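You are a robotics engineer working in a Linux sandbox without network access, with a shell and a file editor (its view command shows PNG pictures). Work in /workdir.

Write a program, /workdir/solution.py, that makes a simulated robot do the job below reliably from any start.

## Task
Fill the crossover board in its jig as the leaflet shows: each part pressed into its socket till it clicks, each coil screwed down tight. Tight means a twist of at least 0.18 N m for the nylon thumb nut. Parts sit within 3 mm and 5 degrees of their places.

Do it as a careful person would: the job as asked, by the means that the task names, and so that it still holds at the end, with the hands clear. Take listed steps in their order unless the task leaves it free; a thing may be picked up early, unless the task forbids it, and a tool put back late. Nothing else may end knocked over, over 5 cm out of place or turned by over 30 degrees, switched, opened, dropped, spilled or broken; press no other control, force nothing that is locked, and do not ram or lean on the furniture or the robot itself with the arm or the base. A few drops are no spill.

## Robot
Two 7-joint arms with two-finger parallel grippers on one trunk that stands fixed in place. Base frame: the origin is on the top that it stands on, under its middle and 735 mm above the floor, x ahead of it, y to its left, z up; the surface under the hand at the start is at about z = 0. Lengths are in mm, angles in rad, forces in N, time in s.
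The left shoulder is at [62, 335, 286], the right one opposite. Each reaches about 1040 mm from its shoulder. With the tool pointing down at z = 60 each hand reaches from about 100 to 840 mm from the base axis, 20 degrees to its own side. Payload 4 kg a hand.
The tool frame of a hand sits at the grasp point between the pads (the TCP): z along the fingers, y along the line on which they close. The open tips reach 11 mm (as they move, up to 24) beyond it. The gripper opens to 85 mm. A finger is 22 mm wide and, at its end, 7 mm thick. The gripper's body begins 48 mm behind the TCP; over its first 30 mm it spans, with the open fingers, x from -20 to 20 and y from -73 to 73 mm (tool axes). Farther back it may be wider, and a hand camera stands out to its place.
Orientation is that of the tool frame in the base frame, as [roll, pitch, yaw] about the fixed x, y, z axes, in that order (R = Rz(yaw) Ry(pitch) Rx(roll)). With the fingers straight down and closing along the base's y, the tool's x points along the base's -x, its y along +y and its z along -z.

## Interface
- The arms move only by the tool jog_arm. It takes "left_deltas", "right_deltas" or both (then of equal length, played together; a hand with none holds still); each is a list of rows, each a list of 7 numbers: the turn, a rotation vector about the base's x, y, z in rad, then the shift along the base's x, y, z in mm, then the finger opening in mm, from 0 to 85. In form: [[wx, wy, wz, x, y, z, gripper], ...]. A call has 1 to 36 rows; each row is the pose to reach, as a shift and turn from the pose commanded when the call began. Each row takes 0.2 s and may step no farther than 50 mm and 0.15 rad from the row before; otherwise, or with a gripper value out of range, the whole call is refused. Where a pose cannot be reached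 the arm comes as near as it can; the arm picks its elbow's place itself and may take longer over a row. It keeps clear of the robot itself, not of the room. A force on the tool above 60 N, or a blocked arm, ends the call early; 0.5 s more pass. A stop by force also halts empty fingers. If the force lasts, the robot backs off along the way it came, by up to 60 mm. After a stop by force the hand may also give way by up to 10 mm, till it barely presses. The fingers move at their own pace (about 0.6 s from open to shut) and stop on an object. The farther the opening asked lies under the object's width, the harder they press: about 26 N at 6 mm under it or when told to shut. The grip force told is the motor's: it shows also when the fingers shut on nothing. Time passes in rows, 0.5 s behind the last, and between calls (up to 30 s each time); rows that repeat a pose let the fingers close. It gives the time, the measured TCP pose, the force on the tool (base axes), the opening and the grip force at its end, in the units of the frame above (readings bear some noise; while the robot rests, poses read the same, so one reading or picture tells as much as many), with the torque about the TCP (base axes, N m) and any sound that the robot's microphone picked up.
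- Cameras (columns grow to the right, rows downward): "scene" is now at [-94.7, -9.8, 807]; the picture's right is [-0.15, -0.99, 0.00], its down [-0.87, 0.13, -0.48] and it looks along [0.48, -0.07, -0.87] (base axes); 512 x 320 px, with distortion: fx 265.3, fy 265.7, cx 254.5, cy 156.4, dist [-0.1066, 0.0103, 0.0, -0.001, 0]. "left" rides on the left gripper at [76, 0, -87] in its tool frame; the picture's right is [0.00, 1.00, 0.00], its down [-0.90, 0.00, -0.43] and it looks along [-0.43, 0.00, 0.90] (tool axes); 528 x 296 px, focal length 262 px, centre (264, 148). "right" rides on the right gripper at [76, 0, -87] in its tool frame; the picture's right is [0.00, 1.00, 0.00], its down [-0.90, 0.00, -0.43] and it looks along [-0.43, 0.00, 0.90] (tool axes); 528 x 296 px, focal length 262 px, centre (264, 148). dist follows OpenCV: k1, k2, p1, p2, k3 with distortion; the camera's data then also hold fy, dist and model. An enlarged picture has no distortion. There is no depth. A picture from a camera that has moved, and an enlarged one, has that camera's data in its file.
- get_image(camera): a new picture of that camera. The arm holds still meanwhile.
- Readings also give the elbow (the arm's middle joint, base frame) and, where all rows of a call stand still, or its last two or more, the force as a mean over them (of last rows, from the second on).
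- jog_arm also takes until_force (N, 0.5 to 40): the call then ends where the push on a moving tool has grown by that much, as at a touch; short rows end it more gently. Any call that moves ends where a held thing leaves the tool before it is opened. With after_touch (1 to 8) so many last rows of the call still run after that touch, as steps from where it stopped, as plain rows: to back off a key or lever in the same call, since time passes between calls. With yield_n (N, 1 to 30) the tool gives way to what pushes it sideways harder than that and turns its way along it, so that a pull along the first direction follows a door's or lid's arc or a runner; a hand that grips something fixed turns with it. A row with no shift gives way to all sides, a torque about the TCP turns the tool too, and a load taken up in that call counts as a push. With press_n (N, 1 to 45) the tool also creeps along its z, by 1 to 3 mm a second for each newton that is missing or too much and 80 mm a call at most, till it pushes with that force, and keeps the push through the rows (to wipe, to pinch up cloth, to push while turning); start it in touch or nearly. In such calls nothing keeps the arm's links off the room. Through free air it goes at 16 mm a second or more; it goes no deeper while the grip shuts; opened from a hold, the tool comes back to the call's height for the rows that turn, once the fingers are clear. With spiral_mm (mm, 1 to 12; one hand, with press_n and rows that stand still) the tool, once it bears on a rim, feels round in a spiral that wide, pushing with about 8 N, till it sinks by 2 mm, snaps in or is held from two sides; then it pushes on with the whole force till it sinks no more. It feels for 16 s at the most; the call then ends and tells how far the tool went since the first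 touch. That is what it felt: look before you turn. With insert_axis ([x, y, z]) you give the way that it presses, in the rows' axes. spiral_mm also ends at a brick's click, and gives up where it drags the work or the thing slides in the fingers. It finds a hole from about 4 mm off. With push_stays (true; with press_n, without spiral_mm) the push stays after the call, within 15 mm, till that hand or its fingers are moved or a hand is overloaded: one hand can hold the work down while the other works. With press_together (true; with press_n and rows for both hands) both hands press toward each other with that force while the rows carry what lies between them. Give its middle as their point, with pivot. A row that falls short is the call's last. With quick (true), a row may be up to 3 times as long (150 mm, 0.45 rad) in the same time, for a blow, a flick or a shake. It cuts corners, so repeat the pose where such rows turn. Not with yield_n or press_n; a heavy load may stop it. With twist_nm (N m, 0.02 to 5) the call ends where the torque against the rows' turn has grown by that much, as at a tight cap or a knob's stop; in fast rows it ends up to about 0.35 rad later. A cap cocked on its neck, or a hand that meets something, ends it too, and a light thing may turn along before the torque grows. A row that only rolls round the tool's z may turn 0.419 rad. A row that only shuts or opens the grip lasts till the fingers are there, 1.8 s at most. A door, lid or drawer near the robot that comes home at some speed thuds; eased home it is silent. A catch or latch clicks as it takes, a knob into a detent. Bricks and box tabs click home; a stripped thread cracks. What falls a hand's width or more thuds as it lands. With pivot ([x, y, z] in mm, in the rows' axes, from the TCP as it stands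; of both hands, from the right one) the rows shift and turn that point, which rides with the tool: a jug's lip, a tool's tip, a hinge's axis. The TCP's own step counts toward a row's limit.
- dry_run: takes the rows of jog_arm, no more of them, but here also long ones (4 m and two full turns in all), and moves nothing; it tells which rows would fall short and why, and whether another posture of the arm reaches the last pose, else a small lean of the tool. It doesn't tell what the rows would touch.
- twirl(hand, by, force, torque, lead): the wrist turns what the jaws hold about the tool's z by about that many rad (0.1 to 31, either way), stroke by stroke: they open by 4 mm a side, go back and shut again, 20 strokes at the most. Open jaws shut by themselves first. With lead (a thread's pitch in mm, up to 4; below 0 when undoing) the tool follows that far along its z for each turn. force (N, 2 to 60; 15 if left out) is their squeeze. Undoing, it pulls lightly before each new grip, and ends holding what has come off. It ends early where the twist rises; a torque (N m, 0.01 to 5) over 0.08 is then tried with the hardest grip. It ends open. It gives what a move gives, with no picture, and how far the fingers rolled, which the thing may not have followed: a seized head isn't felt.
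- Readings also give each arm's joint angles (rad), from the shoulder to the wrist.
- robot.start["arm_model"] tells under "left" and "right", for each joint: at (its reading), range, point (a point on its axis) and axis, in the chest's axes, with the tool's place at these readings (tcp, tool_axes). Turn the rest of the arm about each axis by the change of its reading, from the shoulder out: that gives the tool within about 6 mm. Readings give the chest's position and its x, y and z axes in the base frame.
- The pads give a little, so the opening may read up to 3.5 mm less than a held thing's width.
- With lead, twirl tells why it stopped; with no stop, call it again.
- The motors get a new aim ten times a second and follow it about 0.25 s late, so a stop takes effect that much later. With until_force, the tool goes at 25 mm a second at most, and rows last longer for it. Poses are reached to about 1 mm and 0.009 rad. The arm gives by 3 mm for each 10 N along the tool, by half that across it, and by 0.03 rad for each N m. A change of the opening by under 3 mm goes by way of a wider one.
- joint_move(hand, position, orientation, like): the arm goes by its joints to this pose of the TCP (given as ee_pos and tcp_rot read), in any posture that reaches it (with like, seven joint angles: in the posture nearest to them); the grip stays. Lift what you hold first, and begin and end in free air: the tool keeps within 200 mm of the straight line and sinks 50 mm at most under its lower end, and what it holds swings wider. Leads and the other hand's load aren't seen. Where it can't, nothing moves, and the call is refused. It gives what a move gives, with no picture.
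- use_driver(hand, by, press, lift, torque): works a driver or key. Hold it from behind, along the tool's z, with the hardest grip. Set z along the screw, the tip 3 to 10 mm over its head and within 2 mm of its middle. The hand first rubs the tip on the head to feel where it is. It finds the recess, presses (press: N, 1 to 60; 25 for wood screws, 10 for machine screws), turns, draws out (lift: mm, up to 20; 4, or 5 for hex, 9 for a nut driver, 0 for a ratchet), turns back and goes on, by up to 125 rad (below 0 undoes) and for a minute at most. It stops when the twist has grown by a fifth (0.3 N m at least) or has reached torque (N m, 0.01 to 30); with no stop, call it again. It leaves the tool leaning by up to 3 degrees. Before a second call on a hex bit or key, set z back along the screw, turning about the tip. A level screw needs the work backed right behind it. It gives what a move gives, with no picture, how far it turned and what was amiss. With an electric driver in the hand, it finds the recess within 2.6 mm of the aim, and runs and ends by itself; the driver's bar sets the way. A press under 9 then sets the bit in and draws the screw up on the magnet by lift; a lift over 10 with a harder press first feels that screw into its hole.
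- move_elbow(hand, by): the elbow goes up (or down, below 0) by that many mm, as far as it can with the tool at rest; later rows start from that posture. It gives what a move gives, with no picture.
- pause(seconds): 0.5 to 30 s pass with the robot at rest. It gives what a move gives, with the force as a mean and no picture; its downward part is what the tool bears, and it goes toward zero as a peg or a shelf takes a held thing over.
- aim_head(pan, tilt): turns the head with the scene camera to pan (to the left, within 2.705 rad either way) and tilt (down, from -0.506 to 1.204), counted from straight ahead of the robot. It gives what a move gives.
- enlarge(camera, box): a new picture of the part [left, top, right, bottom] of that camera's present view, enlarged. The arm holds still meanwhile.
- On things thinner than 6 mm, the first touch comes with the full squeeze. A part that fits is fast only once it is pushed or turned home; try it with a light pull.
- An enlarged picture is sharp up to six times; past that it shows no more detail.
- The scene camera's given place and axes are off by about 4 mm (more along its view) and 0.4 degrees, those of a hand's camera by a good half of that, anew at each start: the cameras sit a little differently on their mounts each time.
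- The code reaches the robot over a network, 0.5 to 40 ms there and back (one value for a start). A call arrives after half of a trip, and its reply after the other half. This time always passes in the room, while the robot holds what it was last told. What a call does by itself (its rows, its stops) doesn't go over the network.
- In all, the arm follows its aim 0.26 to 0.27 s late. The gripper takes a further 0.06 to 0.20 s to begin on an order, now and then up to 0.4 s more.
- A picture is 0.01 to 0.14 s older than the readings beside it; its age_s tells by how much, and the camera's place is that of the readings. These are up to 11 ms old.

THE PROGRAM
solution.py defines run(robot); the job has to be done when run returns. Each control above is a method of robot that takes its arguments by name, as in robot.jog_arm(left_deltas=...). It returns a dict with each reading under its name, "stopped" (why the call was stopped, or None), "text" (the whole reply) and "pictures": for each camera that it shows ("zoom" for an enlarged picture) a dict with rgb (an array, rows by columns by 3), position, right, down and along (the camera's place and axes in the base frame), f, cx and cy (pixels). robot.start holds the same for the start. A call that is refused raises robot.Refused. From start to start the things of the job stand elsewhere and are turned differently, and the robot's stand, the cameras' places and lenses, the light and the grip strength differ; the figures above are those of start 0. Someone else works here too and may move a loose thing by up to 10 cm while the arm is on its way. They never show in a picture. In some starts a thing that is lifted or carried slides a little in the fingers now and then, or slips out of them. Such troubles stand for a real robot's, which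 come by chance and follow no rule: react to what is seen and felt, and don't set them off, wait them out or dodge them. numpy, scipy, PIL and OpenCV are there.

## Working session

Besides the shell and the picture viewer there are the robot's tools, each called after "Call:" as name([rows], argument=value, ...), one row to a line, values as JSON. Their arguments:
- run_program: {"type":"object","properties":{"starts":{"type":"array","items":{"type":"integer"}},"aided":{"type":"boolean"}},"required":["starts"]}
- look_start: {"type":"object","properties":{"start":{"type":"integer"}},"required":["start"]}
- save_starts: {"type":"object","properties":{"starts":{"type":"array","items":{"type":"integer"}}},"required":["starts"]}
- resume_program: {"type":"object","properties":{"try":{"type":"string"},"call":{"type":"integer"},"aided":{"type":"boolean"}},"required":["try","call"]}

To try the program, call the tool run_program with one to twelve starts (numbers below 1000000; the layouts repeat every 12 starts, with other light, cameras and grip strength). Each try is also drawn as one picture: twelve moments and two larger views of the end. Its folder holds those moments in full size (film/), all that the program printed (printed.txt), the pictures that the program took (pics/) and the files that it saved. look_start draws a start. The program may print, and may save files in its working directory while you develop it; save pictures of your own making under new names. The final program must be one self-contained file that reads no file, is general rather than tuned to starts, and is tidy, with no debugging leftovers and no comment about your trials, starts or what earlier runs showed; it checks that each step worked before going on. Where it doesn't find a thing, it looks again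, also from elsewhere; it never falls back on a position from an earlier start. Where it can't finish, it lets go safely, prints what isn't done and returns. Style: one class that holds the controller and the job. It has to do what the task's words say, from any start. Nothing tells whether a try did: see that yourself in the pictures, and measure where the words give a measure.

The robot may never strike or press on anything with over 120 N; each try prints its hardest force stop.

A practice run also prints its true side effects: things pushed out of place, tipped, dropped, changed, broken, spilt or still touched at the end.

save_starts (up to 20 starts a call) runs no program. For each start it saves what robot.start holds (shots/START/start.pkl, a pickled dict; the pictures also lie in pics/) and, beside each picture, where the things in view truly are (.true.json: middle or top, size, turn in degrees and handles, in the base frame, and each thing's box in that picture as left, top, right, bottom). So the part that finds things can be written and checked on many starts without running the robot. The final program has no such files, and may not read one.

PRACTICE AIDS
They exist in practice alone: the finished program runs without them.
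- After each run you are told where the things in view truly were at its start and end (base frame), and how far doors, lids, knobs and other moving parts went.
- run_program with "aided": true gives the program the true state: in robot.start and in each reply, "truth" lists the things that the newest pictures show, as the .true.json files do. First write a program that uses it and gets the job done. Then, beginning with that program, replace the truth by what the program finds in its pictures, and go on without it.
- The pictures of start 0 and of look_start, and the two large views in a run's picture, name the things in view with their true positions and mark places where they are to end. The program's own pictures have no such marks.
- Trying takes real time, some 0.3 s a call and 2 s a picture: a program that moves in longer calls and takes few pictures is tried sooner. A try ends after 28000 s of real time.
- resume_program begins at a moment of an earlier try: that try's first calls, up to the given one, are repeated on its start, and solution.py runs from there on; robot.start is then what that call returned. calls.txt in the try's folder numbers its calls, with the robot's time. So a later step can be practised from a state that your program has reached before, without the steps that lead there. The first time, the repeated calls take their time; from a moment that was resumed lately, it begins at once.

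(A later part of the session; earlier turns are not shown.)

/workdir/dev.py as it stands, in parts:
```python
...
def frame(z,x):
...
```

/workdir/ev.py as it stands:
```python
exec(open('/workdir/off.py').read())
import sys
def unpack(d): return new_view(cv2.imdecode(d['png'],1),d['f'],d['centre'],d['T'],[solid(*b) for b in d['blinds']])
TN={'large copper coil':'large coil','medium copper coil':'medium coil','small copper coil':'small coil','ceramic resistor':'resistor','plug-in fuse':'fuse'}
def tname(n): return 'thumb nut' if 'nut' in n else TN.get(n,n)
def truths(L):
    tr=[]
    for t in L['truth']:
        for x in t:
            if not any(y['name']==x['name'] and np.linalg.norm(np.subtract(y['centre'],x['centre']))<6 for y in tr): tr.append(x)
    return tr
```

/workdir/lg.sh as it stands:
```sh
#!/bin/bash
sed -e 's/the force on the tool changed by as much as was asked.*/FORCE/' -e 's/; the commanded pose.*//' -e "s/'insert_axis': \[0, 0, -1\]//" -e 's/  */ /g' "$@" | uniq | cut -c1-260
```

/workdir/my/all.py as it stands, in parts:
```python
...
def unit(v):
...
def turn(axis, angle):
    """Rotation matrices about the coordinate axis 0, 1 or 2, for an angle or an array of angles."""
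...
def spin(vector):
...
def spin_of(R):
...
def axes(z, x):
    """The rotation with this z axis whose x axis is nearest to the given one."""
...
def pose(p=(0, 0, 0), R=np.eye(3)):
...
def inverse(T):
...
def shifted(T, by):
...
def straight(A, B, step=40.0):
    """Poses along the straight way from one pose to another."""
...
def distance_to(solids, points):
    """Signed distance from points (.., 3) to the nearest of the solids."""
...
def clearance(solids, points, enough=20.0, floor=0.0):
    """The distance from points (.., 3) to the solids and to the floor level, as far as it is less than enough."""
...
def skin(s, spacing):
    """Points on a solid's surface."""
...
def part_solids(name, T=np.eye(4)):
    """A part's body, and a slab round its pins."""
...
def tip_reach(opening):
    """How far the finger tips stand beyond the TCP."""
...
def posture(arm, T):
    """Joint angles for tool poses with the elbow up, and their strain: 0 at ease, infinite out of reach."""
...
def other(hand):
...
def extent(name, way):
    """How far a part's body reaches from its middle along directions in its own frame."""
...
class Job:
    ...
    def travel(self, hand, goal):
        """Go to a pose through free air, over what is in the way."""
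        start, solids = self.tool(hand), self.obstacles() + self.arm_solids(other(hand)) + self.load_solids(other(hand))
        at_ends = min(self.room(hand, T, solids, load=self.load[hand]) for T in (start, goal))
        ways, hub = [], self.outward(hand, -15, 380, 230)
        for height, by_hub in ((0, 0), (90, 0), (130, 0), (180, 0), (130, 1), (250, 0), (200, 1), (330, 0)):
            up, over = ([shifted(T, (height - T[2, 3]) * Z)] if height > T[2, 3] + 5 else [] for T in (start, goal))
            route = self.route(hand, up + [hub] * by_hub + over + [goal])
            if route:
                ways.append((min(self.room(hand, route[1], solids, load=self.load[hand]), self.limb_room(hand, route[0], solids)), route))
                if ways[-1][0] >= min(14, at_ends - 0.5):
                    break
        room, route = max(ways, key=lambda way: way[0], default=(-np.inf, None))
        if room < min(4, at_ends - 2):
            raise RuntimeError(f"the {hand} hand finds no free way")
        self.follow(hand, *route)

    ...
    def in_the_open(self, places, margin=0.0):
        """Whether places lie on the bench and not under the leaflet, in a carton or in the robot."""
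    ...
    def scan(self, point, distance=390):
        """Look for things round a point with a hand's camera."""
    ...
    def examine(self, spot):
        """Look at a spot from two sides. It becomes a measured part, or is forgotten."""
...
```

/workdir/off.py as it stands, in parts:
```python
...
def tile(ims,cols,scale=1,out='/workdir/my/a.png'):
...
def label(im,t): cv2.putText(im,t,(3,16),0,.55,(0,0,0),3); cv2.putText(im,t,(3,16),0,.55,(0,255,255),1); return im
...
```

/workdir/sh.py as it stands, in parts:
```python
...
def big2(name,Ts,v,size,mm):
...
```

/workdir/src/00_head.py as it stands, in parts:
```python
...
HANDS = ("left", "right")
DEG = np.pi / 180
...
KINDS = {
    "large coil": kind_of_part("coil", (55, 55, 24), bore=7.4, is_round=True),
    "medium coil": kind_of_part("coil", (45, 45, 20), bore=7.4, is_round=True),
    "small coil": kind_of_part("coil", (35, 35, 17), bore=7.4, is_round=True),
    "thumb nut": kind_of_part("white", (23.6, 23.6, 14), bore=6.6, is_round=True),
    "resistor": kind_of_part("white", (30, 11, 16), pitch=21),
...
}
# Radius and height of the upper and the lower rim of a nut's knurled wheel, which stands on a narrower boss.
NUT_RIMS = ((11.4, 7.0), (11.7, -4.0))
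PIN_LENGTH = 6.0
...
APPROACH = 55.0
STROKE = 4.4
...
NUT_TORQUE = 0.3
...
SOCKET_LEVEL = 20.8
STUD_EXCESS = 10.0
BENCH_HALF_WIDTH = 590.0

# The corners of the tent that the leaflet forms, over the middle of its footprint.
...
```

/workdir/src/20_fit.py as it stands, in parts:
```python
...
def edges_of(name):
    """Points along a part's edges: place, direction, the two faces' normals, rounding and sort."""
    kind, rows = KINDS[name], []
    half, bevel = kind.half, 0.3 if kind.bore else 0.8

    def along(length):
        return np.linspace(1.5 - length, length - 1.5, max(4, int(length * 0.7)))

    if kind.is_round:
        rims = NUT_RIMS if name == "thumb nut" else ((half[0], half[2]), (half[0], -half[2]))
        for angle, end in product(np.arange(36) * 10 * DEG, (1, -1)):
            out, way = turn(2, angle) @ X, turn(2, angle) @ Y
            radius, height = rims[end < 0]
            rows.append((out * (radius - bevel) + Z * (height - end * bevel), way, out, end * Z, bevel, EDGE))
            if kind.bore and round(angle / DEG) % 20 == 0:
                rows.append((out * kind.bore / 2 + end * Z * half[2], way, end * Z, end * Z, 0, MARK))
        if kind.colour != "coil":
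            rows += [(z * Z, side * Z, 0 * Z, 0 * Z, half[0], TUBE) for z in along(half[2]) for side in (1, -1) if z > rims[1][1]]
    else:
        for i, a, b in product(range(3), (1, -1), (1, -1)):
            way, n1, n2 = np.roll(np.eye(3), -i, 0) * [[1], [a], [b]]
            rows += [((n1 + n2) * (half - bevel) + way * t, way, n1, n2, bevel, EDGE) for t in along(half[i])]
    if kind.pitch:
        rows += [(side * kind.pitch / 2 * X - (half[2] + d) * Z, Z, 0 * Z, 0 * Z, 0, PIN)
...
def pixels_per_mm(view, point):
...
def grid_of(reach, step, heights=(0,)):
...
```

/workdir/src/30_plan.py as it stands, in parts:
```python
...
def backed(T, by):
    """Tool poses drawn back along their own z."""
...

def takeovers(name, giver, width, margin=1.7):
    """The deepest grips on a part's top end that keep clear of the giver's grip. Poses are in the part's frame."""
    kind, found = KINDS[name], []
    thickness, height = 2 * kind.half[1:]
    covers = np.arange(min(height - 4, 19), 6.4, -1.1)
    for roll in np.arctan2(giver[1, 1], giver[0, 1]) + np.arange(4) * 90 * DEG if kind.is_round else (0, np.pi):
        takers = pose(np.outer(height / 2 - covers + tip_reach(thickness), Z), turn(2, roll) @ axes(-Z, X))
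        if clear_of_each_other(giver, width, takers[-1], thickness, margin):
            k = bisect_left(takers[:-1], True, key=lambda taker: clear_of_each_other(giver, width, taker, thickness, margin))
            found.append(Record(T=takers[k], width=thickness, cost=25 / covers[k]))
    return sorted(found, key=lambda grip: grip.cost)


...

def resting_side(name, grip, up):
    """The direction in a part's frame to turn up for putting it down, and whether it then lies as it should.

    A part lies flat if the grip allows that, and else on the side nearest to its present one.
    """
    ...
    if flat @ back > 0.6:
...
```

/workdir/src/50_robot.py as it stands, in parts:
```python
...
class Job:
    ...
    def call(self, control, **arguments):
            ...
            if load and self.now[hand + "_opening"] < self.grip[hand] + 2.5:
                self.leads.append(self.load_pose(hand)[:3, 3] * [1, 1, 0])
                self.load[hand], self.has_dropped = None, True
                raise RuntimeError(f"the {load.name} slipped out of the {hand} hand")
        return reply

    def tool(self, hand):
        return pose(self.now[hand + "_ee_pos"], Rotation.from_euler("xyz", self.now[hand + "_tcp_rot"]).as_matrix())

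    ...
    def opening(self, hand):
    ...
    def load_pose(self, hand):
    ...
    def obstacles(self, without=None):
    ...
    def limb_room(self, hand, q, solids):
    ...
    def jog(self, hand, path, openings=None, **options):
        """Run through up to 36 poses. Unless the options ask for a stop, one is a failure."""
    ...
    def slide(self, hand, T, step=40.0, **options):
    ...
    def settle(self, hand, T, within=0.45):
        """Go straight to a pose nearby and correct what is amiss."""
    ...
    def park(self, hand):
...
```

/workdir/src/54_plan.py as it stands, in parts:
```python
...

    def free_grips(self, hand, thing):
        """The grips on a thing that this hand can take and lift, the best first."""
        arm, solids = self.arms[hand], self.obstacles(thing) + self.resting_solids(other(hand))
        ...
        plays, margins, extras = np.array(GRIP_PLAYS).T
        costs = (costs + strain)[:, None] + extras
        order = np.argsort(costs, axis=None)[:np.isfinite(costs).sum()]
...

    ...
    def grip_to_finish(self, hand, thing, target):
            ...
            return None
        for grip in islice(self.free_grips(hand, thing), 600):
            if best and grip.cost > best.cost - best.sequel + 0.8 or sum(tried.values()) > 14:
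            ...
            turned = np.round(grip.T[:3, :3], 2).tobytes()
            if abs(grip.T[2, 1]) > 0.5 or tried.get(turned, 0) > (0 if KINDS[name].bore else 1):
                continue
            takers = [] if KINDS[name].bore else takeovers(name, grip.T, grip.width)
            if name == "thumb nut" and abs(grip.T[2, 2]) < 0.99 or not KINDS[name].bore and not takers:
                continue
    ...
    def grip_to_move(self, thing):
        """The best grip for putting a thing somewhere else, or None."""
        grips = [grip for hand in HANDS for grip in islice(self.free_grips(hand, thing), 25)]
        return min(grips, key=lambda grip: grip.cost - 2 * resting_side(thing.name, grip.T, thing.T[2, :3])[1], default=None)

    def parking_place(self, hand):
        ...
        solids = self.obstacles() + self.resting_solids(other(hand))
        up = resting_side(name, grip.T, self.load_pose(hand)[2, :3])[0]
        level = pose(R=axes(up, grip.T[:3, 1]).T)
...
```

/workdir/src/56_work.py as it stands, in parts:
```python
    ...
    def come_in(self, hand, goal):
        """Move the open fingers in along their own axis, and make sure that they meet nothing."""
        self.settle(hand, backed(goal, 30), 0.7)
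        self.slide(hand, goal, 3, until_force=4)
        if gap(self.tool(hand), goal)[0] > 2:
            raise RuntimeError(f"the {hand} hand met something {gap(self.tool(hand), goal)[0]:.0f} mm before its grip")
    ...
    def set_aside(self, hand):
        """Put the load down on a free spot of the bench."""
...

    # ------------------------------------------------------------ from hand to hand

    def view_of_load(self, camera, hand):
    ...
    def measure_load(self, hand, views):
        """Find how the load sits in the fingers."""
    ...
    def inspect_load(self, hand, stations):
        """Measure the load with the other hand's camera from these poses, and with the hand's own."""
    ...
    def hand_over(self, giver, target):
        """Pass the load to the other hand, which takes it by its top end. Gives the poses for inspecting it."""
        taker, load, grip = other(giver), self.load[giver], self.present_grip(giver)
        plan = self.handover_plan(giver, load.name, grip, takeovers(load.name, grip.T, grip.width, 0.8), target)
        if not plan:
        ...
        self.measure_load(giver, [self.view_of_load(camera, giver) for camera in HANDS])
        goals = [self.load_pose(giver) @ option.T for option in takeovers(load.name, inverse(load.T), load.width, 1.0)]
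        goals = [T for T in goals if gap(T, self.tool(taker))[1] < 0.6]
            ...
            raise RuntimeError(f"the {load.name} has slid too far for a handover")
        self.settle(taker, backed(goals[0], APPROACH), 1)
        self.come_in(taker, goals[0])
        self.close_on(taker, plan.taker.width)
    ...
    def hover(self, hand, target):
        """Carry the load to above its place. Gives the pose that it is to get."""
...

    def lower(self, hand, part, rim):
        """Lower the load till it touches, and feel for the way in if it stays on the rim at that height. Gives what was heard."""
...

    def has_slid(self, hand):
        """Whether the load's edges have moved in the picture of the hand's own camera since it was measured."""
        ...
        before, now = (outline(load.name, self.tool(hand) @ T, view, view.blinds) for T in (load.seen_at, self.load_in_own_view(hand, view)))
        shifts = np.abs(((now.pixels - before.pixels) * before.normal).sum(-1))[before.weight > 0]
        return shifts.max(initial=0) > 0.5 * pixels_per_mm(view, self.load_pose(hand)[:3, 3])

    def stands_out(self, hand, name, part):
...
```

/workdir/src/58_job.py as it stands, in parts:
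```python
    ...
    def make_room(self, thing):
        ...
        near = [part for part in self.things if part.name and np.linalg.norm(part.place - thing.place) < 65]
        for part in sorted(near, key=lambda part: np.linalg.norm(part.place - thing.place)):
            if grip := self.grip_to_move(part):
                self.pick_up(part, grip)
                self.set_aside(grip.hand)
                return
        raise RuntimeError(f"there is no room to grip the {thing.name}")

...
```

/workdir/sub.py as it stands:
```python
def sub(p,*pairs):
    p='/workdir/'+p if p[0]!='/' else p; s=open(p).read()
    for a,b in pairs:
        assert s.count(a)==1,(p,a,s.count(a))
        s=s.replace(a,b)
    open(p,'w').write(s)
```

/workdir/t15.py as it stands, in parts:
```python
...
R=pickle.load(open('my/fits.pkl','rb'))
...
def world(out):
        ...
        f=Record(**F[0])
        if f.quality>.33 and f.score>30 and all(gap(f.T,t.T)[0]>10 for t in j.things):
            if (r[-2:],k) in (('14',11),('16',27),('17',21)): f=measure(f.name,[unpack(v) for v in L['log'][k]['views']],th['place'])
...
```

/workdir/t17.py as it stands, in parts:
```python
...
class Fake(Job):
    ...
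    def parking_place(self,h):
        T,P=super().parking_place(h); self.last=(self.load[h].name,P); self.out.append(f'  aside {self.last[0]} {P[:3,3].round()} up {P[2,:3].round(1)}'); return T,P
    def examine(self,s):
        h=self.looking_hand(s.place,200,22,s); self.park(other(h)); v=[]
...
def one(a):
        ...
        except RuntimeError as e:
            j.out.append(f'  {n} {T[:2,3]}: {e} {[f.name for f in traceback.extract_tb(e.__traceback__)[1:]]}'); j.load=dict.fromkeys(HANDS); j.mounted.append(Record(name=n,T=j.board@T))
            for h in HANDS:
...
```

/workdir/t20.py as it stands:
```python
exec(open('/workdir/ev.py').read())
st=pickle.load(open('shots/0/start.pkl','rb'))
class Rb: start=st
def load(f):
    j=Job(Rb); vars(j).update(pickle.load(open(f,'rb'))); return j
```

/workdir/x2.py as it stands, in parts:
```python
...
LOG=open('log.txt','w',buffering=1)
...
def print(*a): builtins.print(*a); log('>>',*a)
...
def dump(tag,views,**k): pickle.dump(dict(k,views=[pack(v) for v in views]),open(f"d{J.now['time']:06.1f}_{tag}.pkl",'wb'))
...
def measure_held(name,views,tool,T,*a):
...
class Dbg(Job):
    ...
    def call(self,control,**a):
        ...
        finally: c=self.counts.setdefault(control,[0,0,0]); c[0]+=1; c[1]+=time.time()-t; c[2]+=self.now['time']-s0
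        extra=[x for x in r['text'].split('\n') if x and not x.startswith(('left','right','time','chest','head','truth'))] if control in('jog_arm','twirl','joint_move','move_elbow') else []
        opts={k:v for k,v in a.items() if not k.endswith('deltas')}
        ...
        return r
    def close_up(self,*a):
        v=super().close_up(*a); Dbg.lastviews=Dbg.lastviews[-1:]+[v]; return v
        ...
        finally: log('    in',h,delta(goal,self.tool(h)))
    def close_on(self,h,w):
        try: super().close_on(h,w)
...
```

```bash
cd /workdir
python - <<'E'
from sub import sub
sub('src/00_head.py',('(55, 55, 24)','(55.8, 55.8, 24)'),('(45, 45, 20)','(45.8, 45.8, 20)'),('(35, 35, 17)','(35.8, 35.8, 17)'),('bore=6.6','bore=6.2'),('((11.4, 7.0), (11.7, -4.0))','((11.5, 7.0), (11.7, -3.5))'))
sub('t17.py',("    def close_on(self,h,w)","""    def travel(self,hand,goal):
        try: return super().travel(hand,goal)
        except RuntimeError:
            pickle.dump(dict({k:v for k,v in vars(self).items() if k!='robot'},args=(hand,goal)),open(f'my/way_{self.board[1,3]:.0f}_{self.now["time"]:.0f}.pkl','wb')); raise
    def close_on(self,h,w)"""))
sub('x2.py',("    def close_up(self,*a):","""    def travel(self,hand,goal):
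        try: return super().travel(hand,goal)
        except RuntimeError as e:
            if 'free way' in str(e): pickle.dump(dict({k:v for k,v in vars(self).items() if k not in('robot','now')},now={k:v for k,v in self.now.items() if k!='pictures'},args=(hand,goal)),open(f'way{self.now["time"]:04.0f}.pkl','wb'))
            raise
    def close_up(self,*a):"""),("('left','right','time','chest','head','truth')","('left','right','time','chest','head','truth','stops so far')"))
E
tail -n +36 my/t15.txt; (OMP_NUM_THREADS=1 python t17.py > my/t17.txt 2>&1 &); sleep 2; cat > t21.py <<'E'
exec(open('/workdir/ev.py').read())
for f in sorted(glob.glob(sys.argv[1])):
    d=pickle.load(open(f,'rb'))
    if len(sys.argv)>2 and sys.argv[2] not in d['name']: continue
    V=[unpack(v) for v in d['views']]; R=d['tool'][:3,:3]; fit=measure_held(d['name'],V,d['tool'],d['prior'])
    print(f[9:],d['name'][:8],len(V),f'q{fit.quality:.2f} s{fit.score:.0f} c{fit.colour:.2f}',R.T@(fit.T-d['prior'])[:3,3],R.T@spin_of(fit.T[:3,:3]@d['prior'][:3,:3].T)/DEG)
E
OMP_NUM_THREADS=1 python t21.py 'runs/014_start[03]/*held.pkl'
```

```text
runs/013_start21 19
  thumb nu [ 155. -300.] 12s fin - seq0.0 | move l c0.6 tilt12 play5 Y
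  thumb nu [  67. -565.] 4s fin - seq0.0 | move r c0.6 tilt12 play5 X
  resistor [ 117. -403.] 0s fin - seq0.0 | move r c2.6 tilt36 play5 X
  yellow c [127.  79.] 13s fin r c0.2 tilt0 play5 X seq-0.1 | move -
  green te [ 445. -585.] 1s fin - seq0.0 | move r c1.3 tilt36 play5 X
runs/013_start22 18
  resistor [180. 255.] 18s fin r c1.6 tilt12 play5 X seq1.2 | move -
runs/013_start23 19
  fuse     [ 204. -565.] 3s fin r c4.2 tilt0 play5 X seq1.3 | move r c0.8 tilt12 play5 X
  grey ter [108. 186.] 4s fin r c5.0 tilt12 play5 X seq1.4 | move r c0.6 tilt12 play5 X
  grey ter [ 149. -365.] 0s fin - seq0.0 | move r c4.0 tilt36 play5 Z
520.9719607830048
start0/d0108.7_held.pkl large co 1 q0.52 s29 c0.62 [-0.29  0.07  0.36] [ 0.09 -0.25  1.71]
start0/d0204.6_held.pkl thumb nu 1 q0.40 s23 c0.06 [-1.71  0.08  1.2 ] [ 0.16 -5.85 11.73]
start0/d0304.4_held.pkl thumb nu 1 q0.41 s23 c0.12 [-1.22  0.05  0.62] [ 0.09 -5.23 11.84]
start0/d0469.9_held.pkl small co 1 q0.54 s29 c0.95 [ 0.22  0.   -0.21] [-0.03 -0.7  -1.24]
start0/d0508.3_held.pkl small co 1 q0.54 s30 c0.98 [ 0.15 -0.02 -0.25] [-0.05 -0.21 -1.21]
start0/d0570.9_held.pkl thumb nu 1 q0.40 s22 c0.00 [-1.39  0.05  0.58] [-0.03 -5.66  5.89]
start3/d0112.8_held.pkl large co 1 q0.56 s31 c0.77 [-0.42  0.01  0.4 ] [-0.04  0.11 -0.94]
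start3/d0207.2_held.pkl thumb nu 1 q0.58 s30 c0.79 [-1.1   0.07  0.73] [ 0.08 -4.77  4.89]
start3/d0317.0_held.pkl thumb nu 1 q0.55 s31 c0.72 [0.13 0.07 0.04] [ 0.04  1.02 -2.32]
start3/d0488.0_held.pkl thumb nu 1 q0.49 s27 c0.58 [-0.79  0.02  0.66] [ 0.01 -5.12 11.21]
start3/d0823.6_held.pkl small co 1 q0.53 s29 c0.56 [ 0.55  0.08 -1.05] [-0.13 -0.31 -0.45]
start3/d1026.2_held.pkl thumb nu 1 q0.37 s21 c0.29 [-0.67  0.03  0.92] [ 0.08 -4.98  4.77]
```

```bash
cd /workdir; cat > t22.py <<'E'
import sys; pat,nm=sys.argv[1:3]; sys.argv=['','3','440']
exec(open('/workdir/sh.py').read().split("if __name__")[0])
for f in sorted(glob.glob(pat)):
    d=pickle.load(open(f,'rb'))
    if nm in d['name'] and len(ims)<6:
        V=[unpack(v) for v in d['views']]; fit=measure_held(d['name'],V,d['tool'],d['prior'])
        for v in V: ims.append(label(big2(d['name'],[fit.T,d['prior']],v,520,KINDS[d['name']].half.max()*1.2+2),f[9:]))
tile(ims,3)
E
OMP_NUM_THREADS=1 python t22.py 'runs/014_start[03]/*held.pkl' nut
```

```text
(no output)
```

View /workdir/my/a.png

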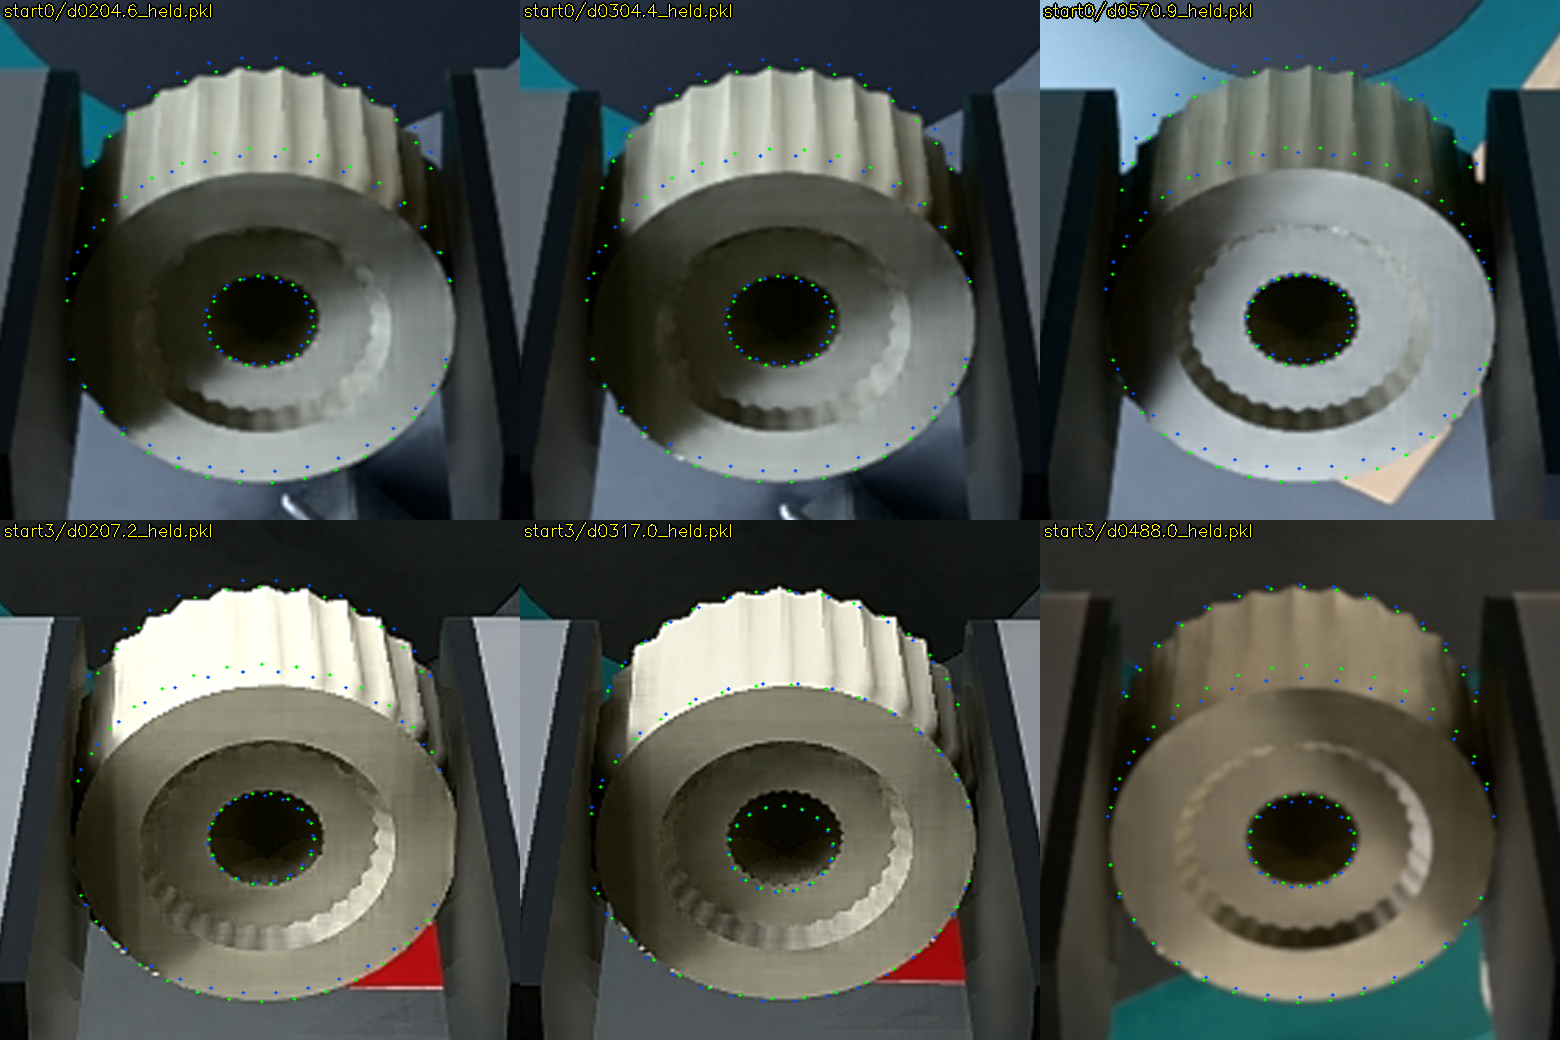

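```bash
cd /workdir; python - <<'E'
from sub import sub
sub('src/00_head.py',('bore=6.2','bore=6.6'),("""# Radius and height of the upper and the lower rim of a nut's knurled wheel, which stands on a narrower boss.
NUT_RIMS = ((11.5, 7.0), (11.7, -3.5))""","""# A nut is a dished wheel on a narrower boss: radius and height of the wheel's two rims, and the depth of the dish.
NUT_RIMS, NUT_DISH = ((11.45, 7.0), (11.7, -3.5)), 1.2"""))
sub('src/20_fit.py',('''        rims = NUT_RIMS if name == "thumb nut" else ((half[0], half[2]), (half[0], -half[2]))''','''        rims, dish = (NUT_RIMS, NUT_DISH) if name == "thumb nut" else (((half[0], half[2]), (half[0], -half[2])), 0)'''),
('out * kind.bore / 2 + end * Z * half[2], way','out * kind.bore / 2 + end * Z * (half[2] - dish), way'))
E
OMP_NUM_THREADS=1 python t21.py 'runs/014_start[03]/*held.pkl' nut; OMP_NUM_THREADS=1 python t19.py | grep nut; cat my/t17.txt
```

```text
start0/d0204.6_held.pkl thumb nu 1 q0.46 s26 c0.05 [-0.92  0.1   0.1 ] [ 0.15  0.84 -7.84]
start0/d0304.4_held.pkl thumb nu 1 q0.47 s27 c0.12 [-0.65  0.1  -0.26] [ 0.18  1.05 -7.46]
start0/d0570.9_held.pkl thumb nu 1 q0.44 s25 c0.00 [-0.8   0.08 -0.34] [ 0.12  0.3  -2.31]
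start3/d0207.2_held.pkl thumb nu 1 q0.63 s34 c0.76 [-0.28  0.11 -0.46] [  0.2    1.26 -12.05]
start3/d0317.0_held.pkl thumb nu 1 q0.62 s36 c0.67 [ 0.22  0.1  -0.16] [  0.17   1.27 -11.41]
start3/d0488.0_held.pkl thumb nu 1 q0.52 s30 c0.56 [-0.3   0.05 -0.14] [ 0.08  0.75 -5.78]
start3/d1026.2_held.pkl thumb nu 1 q0.42 s23 c0.29 [-0.14  0.04  0.05] [ 0.04  0.89 -1.95]
('thumb nut', 'held', 'botrim') 100 [-0.65 -0.4  -0.1 ]
('thumb nut', 'held', 'mark') 126 [0.1  0.33 0.7 ]
('thumb nut', 'held', 'topcrease') 108 [-0.81 -0.4  -0.15]
('thumb nut', 'held', 'toprim') 112 [0.   0.3  0.55]
('thumb nut', 'lying', 'botrim') 971 [-0.3  -0.05  0.15]
('thumb nut', 'lying', 'mark') 1080 [-0.05  0.05  0.2 ]
('thumb nut', 'lying', 'topcrease') 968 [-0.15  0.    0.85]
('thumb nut', 'lying', 'toprim') 1183 [-0.05  0.05  0.2 ]
('thumb nut', 'lying', 'tube') 354 [-0.34  0.15  0.35]
```

```bash
cd /workdir; python - <<'E'
from sub import sub
s=open('src/56_work.py').read()
def between(a,b): return s[s.index(a):s.index(b)]
sub('src/56_work.py',
('''        self.settle(hand, backed(goal, 30), 0.7)
        self.slide(hand, goal, 3, until_force=4)
''','''        for by, step in ((34, 12), (16, 4), (5, 3), (0, 2)):
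            if self.slide(hand, backed(goal, by), step, until_force=4 if by < 30 else 8)["stopped"]:
                break
'''),
('takeovers(load.name, grip.T, grip.width, 0.8)','takeovers(load.name, grip.T, grip.width, 1.0, 5.5)'),
('takeovers(load.name, inverse(load.T), load.width, 1.0)','takeovers(load.name, inverse(load.T), load.width, 1.2, 4.5)'),
('        self.settle(taker, backed(goals[0], APPROACH), 1)\n','        self.slide(taker, backed(goals[0], APPROACH))\n'),
(between('    def lower(','    def has_slid'),'''    def lower(self, hand, part, rim, inside):
        """Lower the load till it touches. It meets the rim at one height, and is inside below the other. Gives what was heard."""
        goal = part @ inverse(self.load[hand].T)
        self.settle(hand, shifted(goal, (rim + 4) * Z), 0.3)
        heights = np.r_[np.arange(rim + 3, rim - 7, -1), np.arange(rim - 8, -3, -2)]
        heard = self.jog(hand, shifted(goal, np.outer(heights, Z)), until_force=4)["text"]
        if self.height_over(hand, part) > inside:
            heard += self.press(hand, 10, spiral_mm=3)
        if self.height_over(hand, part) > inside:
            raise RuntimeError(f"the {self.load[hand].name} doesn't find its way in")
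        return heard

    def press(self, hand, force, **options):
        return self.jog(hand, [self.tool(hand)] * 3, press_n=force, insert_axis=[0, 0, -1], **options)["text"]

    def height_over(self, hand, part):
        return self.load_pose(hand)[2, 3] - part[2, 3]

    def put_on_stud(self, hand, target, rim, inside):
        part = self.hover(hand, target)
        self.measure_load(hand, [self.view_of_load(hand, hand)])
        self.lower(hand, part, rim, inside)
        return part

    def mount_coil(self, hand, target):
        return self.put_on_stud(hand, target, 2 * KINDS[self.load[hand].name].half[2] + STUD_EXCESS, 2.5)

    def mount_nut(self, hand, target):
        part = self.put_on_stud(hand, target, STUD_EXCESS, (STUD_EXCESS + THREAD_LENGTH) / 2)
        self.run_nut_down(hand, target[:3, 3])
        self.load[hand] = None
        for _ in range(4):
            reply = self.call("twirl", hand=hand, by=12, lead=1.0, torque=NUT_TORQUE)
            self.grip[hand] = self.opening(hand)
            if "rose to the torque" in reply["text"]:
                return part
            if "nothing" in reply["text"]:
                break
        self.miss(target[:3, 3])
        raise RuntimeError("the thumb nut doesn't get tight")

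    def run_nut_down(self, hand, seat):
        """Turn the nut down, in wide strokes of the wrist, till it is about a turn short of its seat."""
        width, height = self.load[hand].width, THREAD_LENGTH
        outward = axes(-Z, seat - self.arms[hand].shoulder)
        start = pose(seat + (tip_reach(width) - 3) * Z, turn(2, STROKE / 2) @ outward)
        stroke = max(spin_of(self.tool(hand)[:3, :3] @ outward.T)[2] + STROKE / 2, 0)
        while height > 1.9:
            angles = np.linspace(0, stroke, int(stroke / 0.41) + 2)[1:]
            on = pose(seat - np.outer(angles, Z) / (2 * np.pi), turn(2, -angles)) @ shifted(self.tool(hand), -seat)
            height, stroke = height - stroke / (2 * np.pi), STROKE
            back = shifted(start, height * Z) @ pose(R=turn(2, np.linspace(STROKE, 0, 12)))
            openings = [self.grip[hand]] * len(on) + [round(width + 8)] * (1 + len(back)) + [self.grip[hand]]
            if self.jog(hand, [*on, on[-1], *back, back[-1]], openings, twist_nm=0.15)["stopped"]:
                break

    def plug_in(self, giver, target):
        hand, name = other(giver), self.load[giver].name
        show, stations = self.hand_over(giver, target)
        for k in range(3):
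            if k:
                self.travel(hand, show)
                self.travel(giver, stations[0])
            self.inspect_load(hand, stations)
            part = self.hover(hand, target)
            if not self.has_slid(hand):
                break
        heard = self.lower(hand, part, PIN_LENGTH, PIN_LENGTH - 1.3)
        for force in (16, 28, 40):
            heard += self.press(hand, force)
            if "snap" in heard or "click" in heard:
                return part
        raise RuntimeError(f"the {name} doesn't click in")

'''),
('''        shifts = np.abs(((now.pixels - before.pixels) * before.normal).sum(-1))[before.weight > 0]
        return shifts.max(initial=0) > 0.5 * pixels_per_mm(view, self.load_pose(hand)[:3, 3])
''','''        shifts = (now.pixels - before.pixels)[before.weight > 0, 1] / pixels_per_mm(view, self.load_pose(hand)[:3, 3])
        return len(shifts) > 0 and (abs(shifts.mean()) > 0.7 or np.abs(shifts).max() > 1.5)
'''),
('''    # ------------------------------------------------------------ from hand to hand
''','''    def drag(self, thing, plan):
        """Bear on a part with the shut fingers, and slide it into the open."""
        hand = plan.hand
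        self.park(other(hand))
        self.grip[hand] = 0
        self.travel(hand, backed(plan.T, APPROACH))
        thing.name, thing.failures = None, thing.failures + 1
        self.leads.append(thing.place)
        self.slide(hand, backed(plan.T, 6), 5, until_force=4)
        self.slide(hand, backed(plan.T, -4), 1.5, until_force=3)
        self.jog(hand, straight(self.tool(hand), shifted(self.tool(hand), plan.by), 5), press_n=6, insert_axis=[0, 0, -1])
        self.slide(hand, backed(self.tool(hand), APPROACH), 20)
        thing.place = thing.place + plan.by
        self.examine(thing)
        self.scan(self.leads.pop())

    # ------------------------------------------------------------ from hand to hand
'''))
sub('src/00_head.py',('STUD_EXCESS = 10.0\n','STUD_EXCESS = 10.0\nTHREAD_LENGTH = 6.7\n'))
sub('src/30_plan.py',('def takeovers(name, giver, width, margin=1.7):','def takeovers(name, giver, width, margin=1.7, least_cover=6.4):'),('np.arange(min(height - 4, 19), 6.4, -1.1)','np.arange(min(height - 4, 19), least_cover, -0.55)'))
sub('src/50_robot.py',('''                self.leads.append(self.load_pose(hand)[:3, 3] * [1, 1, 0])
                self.load[hand], self.has_dropped = None, True
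''','''                self.miss(self.load_pose(hand)[:3, 3])
                self.load[hand] = None
'''),('''    def tool(self, hand):''','''    def miss(self, place):
        """Note that a part has fallen down here, to be looked for."""
        self.leads.append(place * [1, 1, 0])
        self.has_dropped = True

    def tool(self, hand):'''))
sub('src/58_job.py',('''                self.set_aside(grip.hand)
                return
''','''                return self.set_aside(grip.hand)
        for part in near:
            if plan := self.drag_plan(part):
                return self.drag(part, plan)
'''),('''        for part in sorted(near, key=lambda part: np.linalg.norm(part.place - thing.place)):
''','''        near.sort(key=lambda part: np.linalg.norm(part.place - thing.place))
        for part in near:
'''))
open('src/54_plan.py','a').write('''
    def drag_plan(self, thing):
        """A pose at which shut fingers bear on a part's top, and a free shift that gets the part into the open; or None."""
        solids, tip = self.obstacles(thing), tip_reach(0)
        body = np.vstack([skin(s, 9) for s in part_solids(thing.name, thing.T)])
        touching, shifts = min(clearance(solids, body, floor=-99).min(), 1), grid_of(120, 15)
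        gain = (np.minimum(distance_to(solids, thing.place + shifts), 45) + np.minimum(distance_to(solids, thing.place + shifts + 70 * Z), 90)
                - np.linalg.norm(shifts, axis=1) / 4)
        better = [shifts[k] for k in np.argsort(-gain) if gain[k] > gain[len(gain) // 2] + 8 and self.in_the_open(thing.place + shifts[k], 20)[0]]
        ways = [way for by in better for way in [np.linspace(0 * by, by, 9)] if clearance(solids, body + way[:, None], floor=-99).min() > touching - 1.5]
        R = np.array([spin(tilt * DEG * turn(2, way * DEG) @ X) @ turn(2, yaw * DEG) @ axes(-Z, X)
                      for tilt, way in [(0, 0), *product((10, 20, 30), range(0, 360, 30))] for yaw in range(0, 360, 15)])
        corners = np.c_[np.clip(-6 * R[:, 2, :2], -1, 1) * [9, 5], np.full(len(R), tip)]
        poses = pose(thing.place + extent(thing.name, thing.T[2, :3]) * Z - (R @ corners[..., None])[..., 0], R)
        plans = []
        for hand in HANDS:
            q, strain = posture(self.arms[hand], poses)
            for k in np.nonzero(np.isfinite(strain))[0]:
                room = self.room(hand, backed(poses[k], [0, 25, APPROACH]), solids, 0)
                if room > 1 and self.limb_room(hand, q[k], solids) > 10:
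                    plans.append(Record(hand=hand, T=poses[k], room=min(room, 10), cost=strain[k] + 5 * (1 + R[k, 2, 2]) - min(room, 10) / 4))
        for way, plan in product(ways[:20], sorted(plans, key=lambda plan: plan.cost)[:20]):
            path = np.vstack([shifted(plan.T, way), shifted(backed(plan.T, APPROACH), way[-1:])])
            if self.room(plan.hand, path, solids, 0) > 0.7 * plan.room and np.isfinite(posture(self.arms[plan.hand], path)[1]).all():
                plan.by = way[-1]
                return plan
        return None
''')
E
cat my/t17.txt; OMP_NUM_THREADS=1 python - <<'E'
exec(open('/workdir/t20.py').read())
j=load('runs/014_start1/state0081.pkl'); t=[t for t in j.things if t.name][0]
t0=time.time(); p=j.drag_plan(t); print(p,time.time()-t0)
E
```

```text
None 3.8973019123077393
```

```bash
cd /workdir; OMP_NUM_THREADS=1 python - <<'E'
exec(open('/workdir/t20.py').read())
j=load('runs/014_start1/state0081.pkl'); t=[t for t in j.things if t.name][0]
import sys
def tr(fr,ev,arg):
    if fr.f_code.co_name=='drag_plan':
        def loc(fr,ev,arg):
            if ev=='return': global L; L=dict(fr.f_locals)
            return loc
        return loc
sys.settrace(tr); j.drag_plan(t); sys.settrace(None)
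print(len(L['better']),[w[-1] for w in L['ways'][:8]],len(L['plans']))
for p in sorted(L['plans'],key=lambda p:p.cost)[:8]: print(p.hand,p.room,p.cost,p.T[:3,2],p.T[:3,0])
print([(x.colour,x.place.round()) for x in j.things if np.linalg.norm(x.place-t.place)<200])
E
cat my/t17.txt; ps aux | grep t17 | head -3
```

```text
0 [] 16
right 7.259369220602963 -0.9234697412165738 [ 0.5  -0.   -0.87] [ 0.  1. -0.]
right 5.868577342449109 -0.7622149329602994 [ 0.3  -0.17 -0.94] [-0.03 -0.98  0.17]
left 5.868577342449109 -0.6835173127869149 [ 0.3  -0.17 -0.94] [-0.03 -0.98  0.17]
right 3.2556228308685764 -0.5123688116466857 [ 0.3  -0.17 -0.94] [ 0.03  0.98 -0.17]
left 7.2593692206029345 -0.3919135562460898 [ 0.5  -0.   -0.87] [-0. -1.  0.]
right 9.421961394758007 -0.33671023007082823 [ 0.43 -0.25 -0.87] [-0.06 -0.97  0.25]
left 1.3553142313170667 -0.26196617563975266 [ 0.15 -0.09 -0.98] [-0.26 -0.96  0.04]
left 2.6768992722315303 -0.1350018831574218 [ 0.34 -0.   -0.94] [-0. -1.  0.]
[('coil', array([439.,  78.,  20.])), ('white', array([455., 163.,  10.])), ('blue', array([585.,  54.,  10.]))]
```

```bash
cd /workdir; python - <<'E'
from sub import sub
sub('src/54_plan.py',('''grid_of(120, 15)
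        gain = (np.minimum(distance_to(solids, thing.place + shifts), 45) + np.minimum(distance_to(solids, thing.place + shifts + 70 * Z), 90)
                - np.linalg.norm(shifts, axis=1) / 4)
''','''grid_of(150, 15)
        gain = sum(np.minimum(distance_to(solids, thing.place + shifts + z * Z), enough) for z, enough in ((0, 40), (70, 90), (140, 100)))
        gain -= np.linalg.norm(shifts, axis=1) / 6
'''))
E
OMP_NUM_THREADS=1 python - <<'E'
exec(open('/workdir/t20.py').read())
j=load('runs/014_start1/state0081.pkl'); t=[t for t in j.things if t.name][0]
t0=time.time(); p=j.drag_plan(t); print(p,time.time()-t0)
j.things=[t]; print(j.drag_plan(t))
E
cat > x3.py <<'E'
def run(robot):
    global J
    J=Dbg(robot.__class__ and robot) if 'arm_model' in robot.start else None
E
sed -n 78,84p runs/014_start1/calls.txt | cut -c1-200; sleep 200; cat my/t17.txt
```

```text
namespace(hand='left', T=array([[  0.  ,   1.  ,  -0.  , 584.52],
       [  0.94,  -0.  ,  -0.34,  53.24],
       [ -0.34,  -0.  ,  -0.94,  45.59],
       [  0.  ,   0.  ,   0.  ,   1.  ]]), room=np.float64(1.5235521128970717), cost=np.float64(-0.07935113215380951), by=array([-105.,  -15.,    0.])) 3.5289816856384277
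namespace(hand='right', T=array([[  0.  ,   0.87,   0.5 , 576.88],
       [  1.  ,  -0.  ,  -0.  ,  53.51],
       [ -0.  ,   0.5 ,  -0.87,  43.25],
       [  0.  ,   0.  ,   0.  ,   1.  ]]), room=np.float64(7.259369220602963), cost=np.float64(-0.9234697412165738), by=array([-150.,    0.,    0.]))
78 92.1 s enlarge
79 92.2 s dry_run
80 94.8 s jog_arm
81 94.8 s enlarge
82 116.1 s dry_run
83 121.4 s jog_arm
84 121.5 s dry_run
runs/011_start12 sim 845 pics 87 cpu 100 sweep 20 0.4
  aside thumb nut [410.  85.   7.] up [0. 0. 1.]
runs/013_start13 sim 707 pics 75 cpu 119 sweep 20 0.2
  aside thumb nut [410.  70.  12.] up [-0.2  1.   0. ]
  aside thumb nut [410.  85.  12.] up [-0.2  1.   0. ]
  aside thumb nut [410.  85.  12.] up [-0.2  1.   0. ]
  aside thumb nut [410.  85.  12.] up [-0.2  1.   0. ]
  aside thumb nut [410.  85.  12.] up [-0.2  1.   0. ]
  thumb nut [ 57. -85.]: there is no grip on the thumb nut ['install', 'fetch']
  fuse [-48.  22.]: the left hand finds no free way ['install', 'fetch', 'pick_up', 'pick_up', 'travel', 'travel']
  aside grey terminal block [410. 190.   7.] up [0. 1. 0.]
  aside grey terminal block [140. -20.   7.] up [0. 1. 0.]
  grey terminal block [-48. -22.]: there is no room to grip the grey terminal block ['install', 'fetch', 'make_room']
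  grey terminal block [ -48. -110.]: there is no room to grip the grey terminal block ['install', 'fetch', 'make_room']
runs/013_start14 sim 940 pics 90 cpu 129 sweep 20 0.5
  aside thumb nut [140.  15.   7.] up [0. 0. 1.]
  yellow capacitor [  0. -76.]: there is no room to grip the yellow capacitor ['install', 'fetch', 'make_room']
  aside grey terminal block [410. 180.   7.] up [0. 1. 0.]

runs/013_start16 sim 911 pics 90 cpu 97 sweep 20 0.5
  aside green terminal block [425. 120.   7.] up [0. 1. 0.]
  aside grey terminal block [425. 135.   7.] up [0. 1. 0.]
```

```bash
cd /workdir; pkill -f t17.py; cat my/t17.txt | tail -n +22; ls my/way*; python - <<'E'
from sub import sub
sub('t15.py',('f.score>30','f.score>42'))
sub('src/54_plan.py',('''    def free_grips(self, hand, thing):
        """The grips on a thing that this hand can take and lift, the best first."""''','''    def free_grips(self, hand, thing, dislike):
        """The grips on a thing that this hand can take and lift, the best first. dislike gives a cost for grips in the thing's frame."""'''),
('costs = (costs + strain)[:, None] + extras','costs = (costs + strain + dislike(thing.name, inverse(thing.T) @ poses))[:, None] + extras'),
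('self.free_grips(hand, thing), 600','self.free_grips(hand, thing, hopeless), 600'),
('''            if abs(grip.T[2, 1]) > 0.5 or tried.get(turned, 0) > (0 if KINDS[name].bore else 1):''','''            if tried.get(turned, 0) > (0 if KINDS[name].bore else 1):'''),
('''            if name == "thumb nut" and abs(grip.T[2, 2]) < 0.99 or not KINDS[name].bore and not takers:''','''            if not KINDS[name].bore and not takers:'''),
('''        grips = [grip for hand in HANDS for grip in islice(self.free_grips(hand, thing), 25)]
        return min(grips, key=lambda grip: grip.cost - 2 * resting_side(thing.name, grip.T, thing.T[2, :3])[1], default=None)
''','''        grips = [grip for hand in HANDS for grip in islice(self.free_grips(hand, thing, lambda *grips: 3.0 * ~can_lay_flat(*grips)), 1)]
        return min(grips, key=lambda grip: grip.cost, default=None)
'''),
('self.load_pose(hand)[2, :3])[0]','self.load_pose(hand)[2, :3])'))
s=open('src/30_plan.py').read()
s=s[:s.index('def resting_side')]+'''def hopeless(name, grips):
    """Infinite for grips from which a part can't be mounted: on its ends, or on a nut from the side."""
    return np.where((np.abs(grips[:, 2, 1]) > 0.5) | (name == "thumb nut") & (np.abs(grips[:, 2, 2]) < 0.99), np.inf, 0)


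def flat_side(name, grips):
    """The share of the direction to the wrist, in a part's frame, that may point up when the part lies flat."""
    kind = KINDS[name]
    return -grips[..., :3, 2] * ([0, 0, 1] if kind.bore else [1, 1, 0] if kind.is_round else [0, 1, 0])


def can_lay_flat(name, grips):
    return np.linalg.norm(flat_side(name, grips), axis=-1) > 0.65


def resting_side(name, grip, up):
    """The side of a part to turn up for putting it down: a flat one if the grip allows, else the one nearest to the given."""
    if can_lay_flat(name, grip):
        return unit(flat_side(name, grip))
    if KINDS[name].is_round and abs(up[2]) < 0.7:
        return unit(up * [1, 1, 0])
    return np.sign(up) * np.eye(3)[np.abs(up).argmax()]
'''
open('src/30_plan.py','w').write(s)
sub('t17.py',("            j.out.append(f'  {n} {T[:2,3]}: {e}","            pickle.dump(dict({k:v for k,v in vars(j).items() if k!='robot'},args=(n,j.board@T)),open(f'my/fail_{out[0][0][-2:]}_{n[:3]}{T[1,3]:.0f}.pkl','wb')); j.things=[t for t in j.things if t.name]\n            j.out.append(f'  {n} {T[:2,3]}: {e}"),
("    def examine(self,s):","    def drag(self,t,p): self.out.append(f'  drag {t.name} {t.place.round()} {p.by} room {p.room:.0f}'); self.last=(t.name,shifted(t.T,p.by)); super().drag(t,p)\n    def examine(self,s):"),
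("f'  aside {self.last[0]} {P","f'  aside {h} {self.last[0]} from {self.load_pose(h)[:2,3].round()} {P"))
E
rm -f my/way*; (OMP_NUM_THREADS=1 python t17.py > my/t17.txt 2>&1 &); sleep 560; cat my/t17.txt
```

```text
  aside grey terminal block [425. 135.   7.] up [0. 1. 0.]
my/way_-170_647.pkl
runs/011_start12 sim 877 pics 87 cpu 88 sweep 20 0.4
  aside left thumb nut from [ 163. -367.] [410.  85.   7.] up [0. 0. 1.]
runs/013_start13 sim 785 pics 81 cpu 76 sweep 20 0.2
  aside left grey terminal block from [461. 168.] [410. 175.   7.] up [0. 1. 0.]
  aside right grey terminal block from [  33. -457.] [140. -20.   7.] up [0. 1. 0.]
  grey terminal block [-48. -22.]: there is no room to grip the grey terminal block ['install', 'fetch', 'make_room']
  aside right grey terminal block from [140. -20.] [140. -20.   7.] up [0. 1. 0.]
  aside right grey terminal block from [140. -20.] [140. -20.   7.] up [0. 1. 0.]
  aside right grey terminal block from [140. -20.] [140. -20.   7.] up [0. 1. 0.]
  aside right grey terminal block from [140. -20.] [140. -20.   7.] up [0. 1. 0.]
  aside right grey terminal block from [140. -20.] [140. -20.   7.] up [0. 1. 0.]
  grey terminal block [ -48. -110.]: there is no grip on the grey terminal block ['install', 'fetch']
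runs/013_start14 sim 1036 pics 98 cpu 108 sweep 20 0.5
  aside right thumb nut from [ 121. -506.] [140.  15.   7.] up [0. 0. 1.]
  drag yellow capacitor [ 434. -271.    9.] [ 15. -45.   0.] room 10
  aside right grey terminal block from [482. 237.] [410. 180.   7.] up [0. 1. 0.]

runs/013_start16 sim 942 pics 90 cpu 79 sweep 20 0.5
  aside left green terminal block from [ 299. -282.] [425. 120.   7.] up [0. 1. 0.]
  aside left grey terminal block from [434. 378.] [425. 135.   7.] up [0. 1. 0.]
runs/013_start17 sim 1104 pics 108 cpu 90 sweep 20 0.6
  aside left thumb nut from [ 171. -325.] [396. 190.   7.] up [0. 0. 1.]
  aside left resistor from [474. 230.] [411. 205.   6.] up [0. 1. 0.]
  aside right resistor from [  75. -440.] [140.  10.   6.] up [0. 1. 0.]
  aside left red capacitor from [ 182. -172.] [140. -20.   6.] up [0. 1. 0.]
  aside right grey terminal block from [440. 121.] [410. 115.   7.] up [0. 1. 0.]
  aside left grey terminal block from [ 205. -256.] [425.  70.   7.] up [0. 1. 0.]
runs/013_start18 sim 755 pics 76 cpu 60 sweep 20 0.4

runs/013_start19 sim 977 pics 96 cpu 89 sweep 20 0.0
  aside left thumb nut from [ 181. -324.] [440. 100.   7.] up [0. 0. 1.]
  aside right red capacitor from [326. 272.] [440.  85.   6.] up [0. 1. 0.]
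  aside left yellow capacitor from [  80. -211.] [140. -20.   9.] up [0. 1. 0.]
  aside left grey terminal block from [ 215. -282.] [140. -20.   7.] up [0. 1. 0.]
  grey terminal block [ -48. -110.]: the left hand finds no free way ['install', 'fetch', 'make_room', 'pick_up', 'pick_up', 'travel', 'travel']
runs/013_start20 sim 983 pics 91 cpu 80 sweep 20 0.6
  aside left thumb nut from [ 166. -320.] [425. 145.   7.] up [0. 0. 1.]
  resistor [0. 0.]: the left hand finds no free way ['install', 'plug_in', 'hand_over', 'travel', 'travel']
  aside right fuse from [ 117. -578.] [410.  70.   4.] up [0. 1. 0.]
runs/013_start21 sim 969 pics 93 cpu 105 sweep 20 0.5
  aside left thumb nut from [ 163. -297.] [360. 200.   7.] up [0. 0. 1.]
  aside right thumb nut from [  67. -565.] [405.  35.   7.] up [0. 0. 1.]
  thumb nut [57.  0.]: there is no room to grip the thumb nut ['install', 'fetch', 'make_room']
  aside right resistor from [ 117. -403.] [390.  35.   6.] up [0. 1. 0.]
  yellow capacitor [  0. -76.]: the left hand finds no free way ['install', 'plug_in', 'hand_over', 'travel', 'travel']
  aside right green terminal block from [ 445. -585.] [375.  50.   7.] up [0. 1. 0.]
runs/013_start22 sim 827 pics 83 cpu 90 sweep 20 0.3
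  resistor [0. 0.]: the left hand finds no free way ['install', 'plug_in', 'hand_over', 'travel', 'travel']
runs/013_start23 sim 944 pics 93 cpu 71 sweep 20 0.7
  aside right grey terminal block from [ 149. -365.] [410.  20.   7.] up [0. 1. 0.]
```

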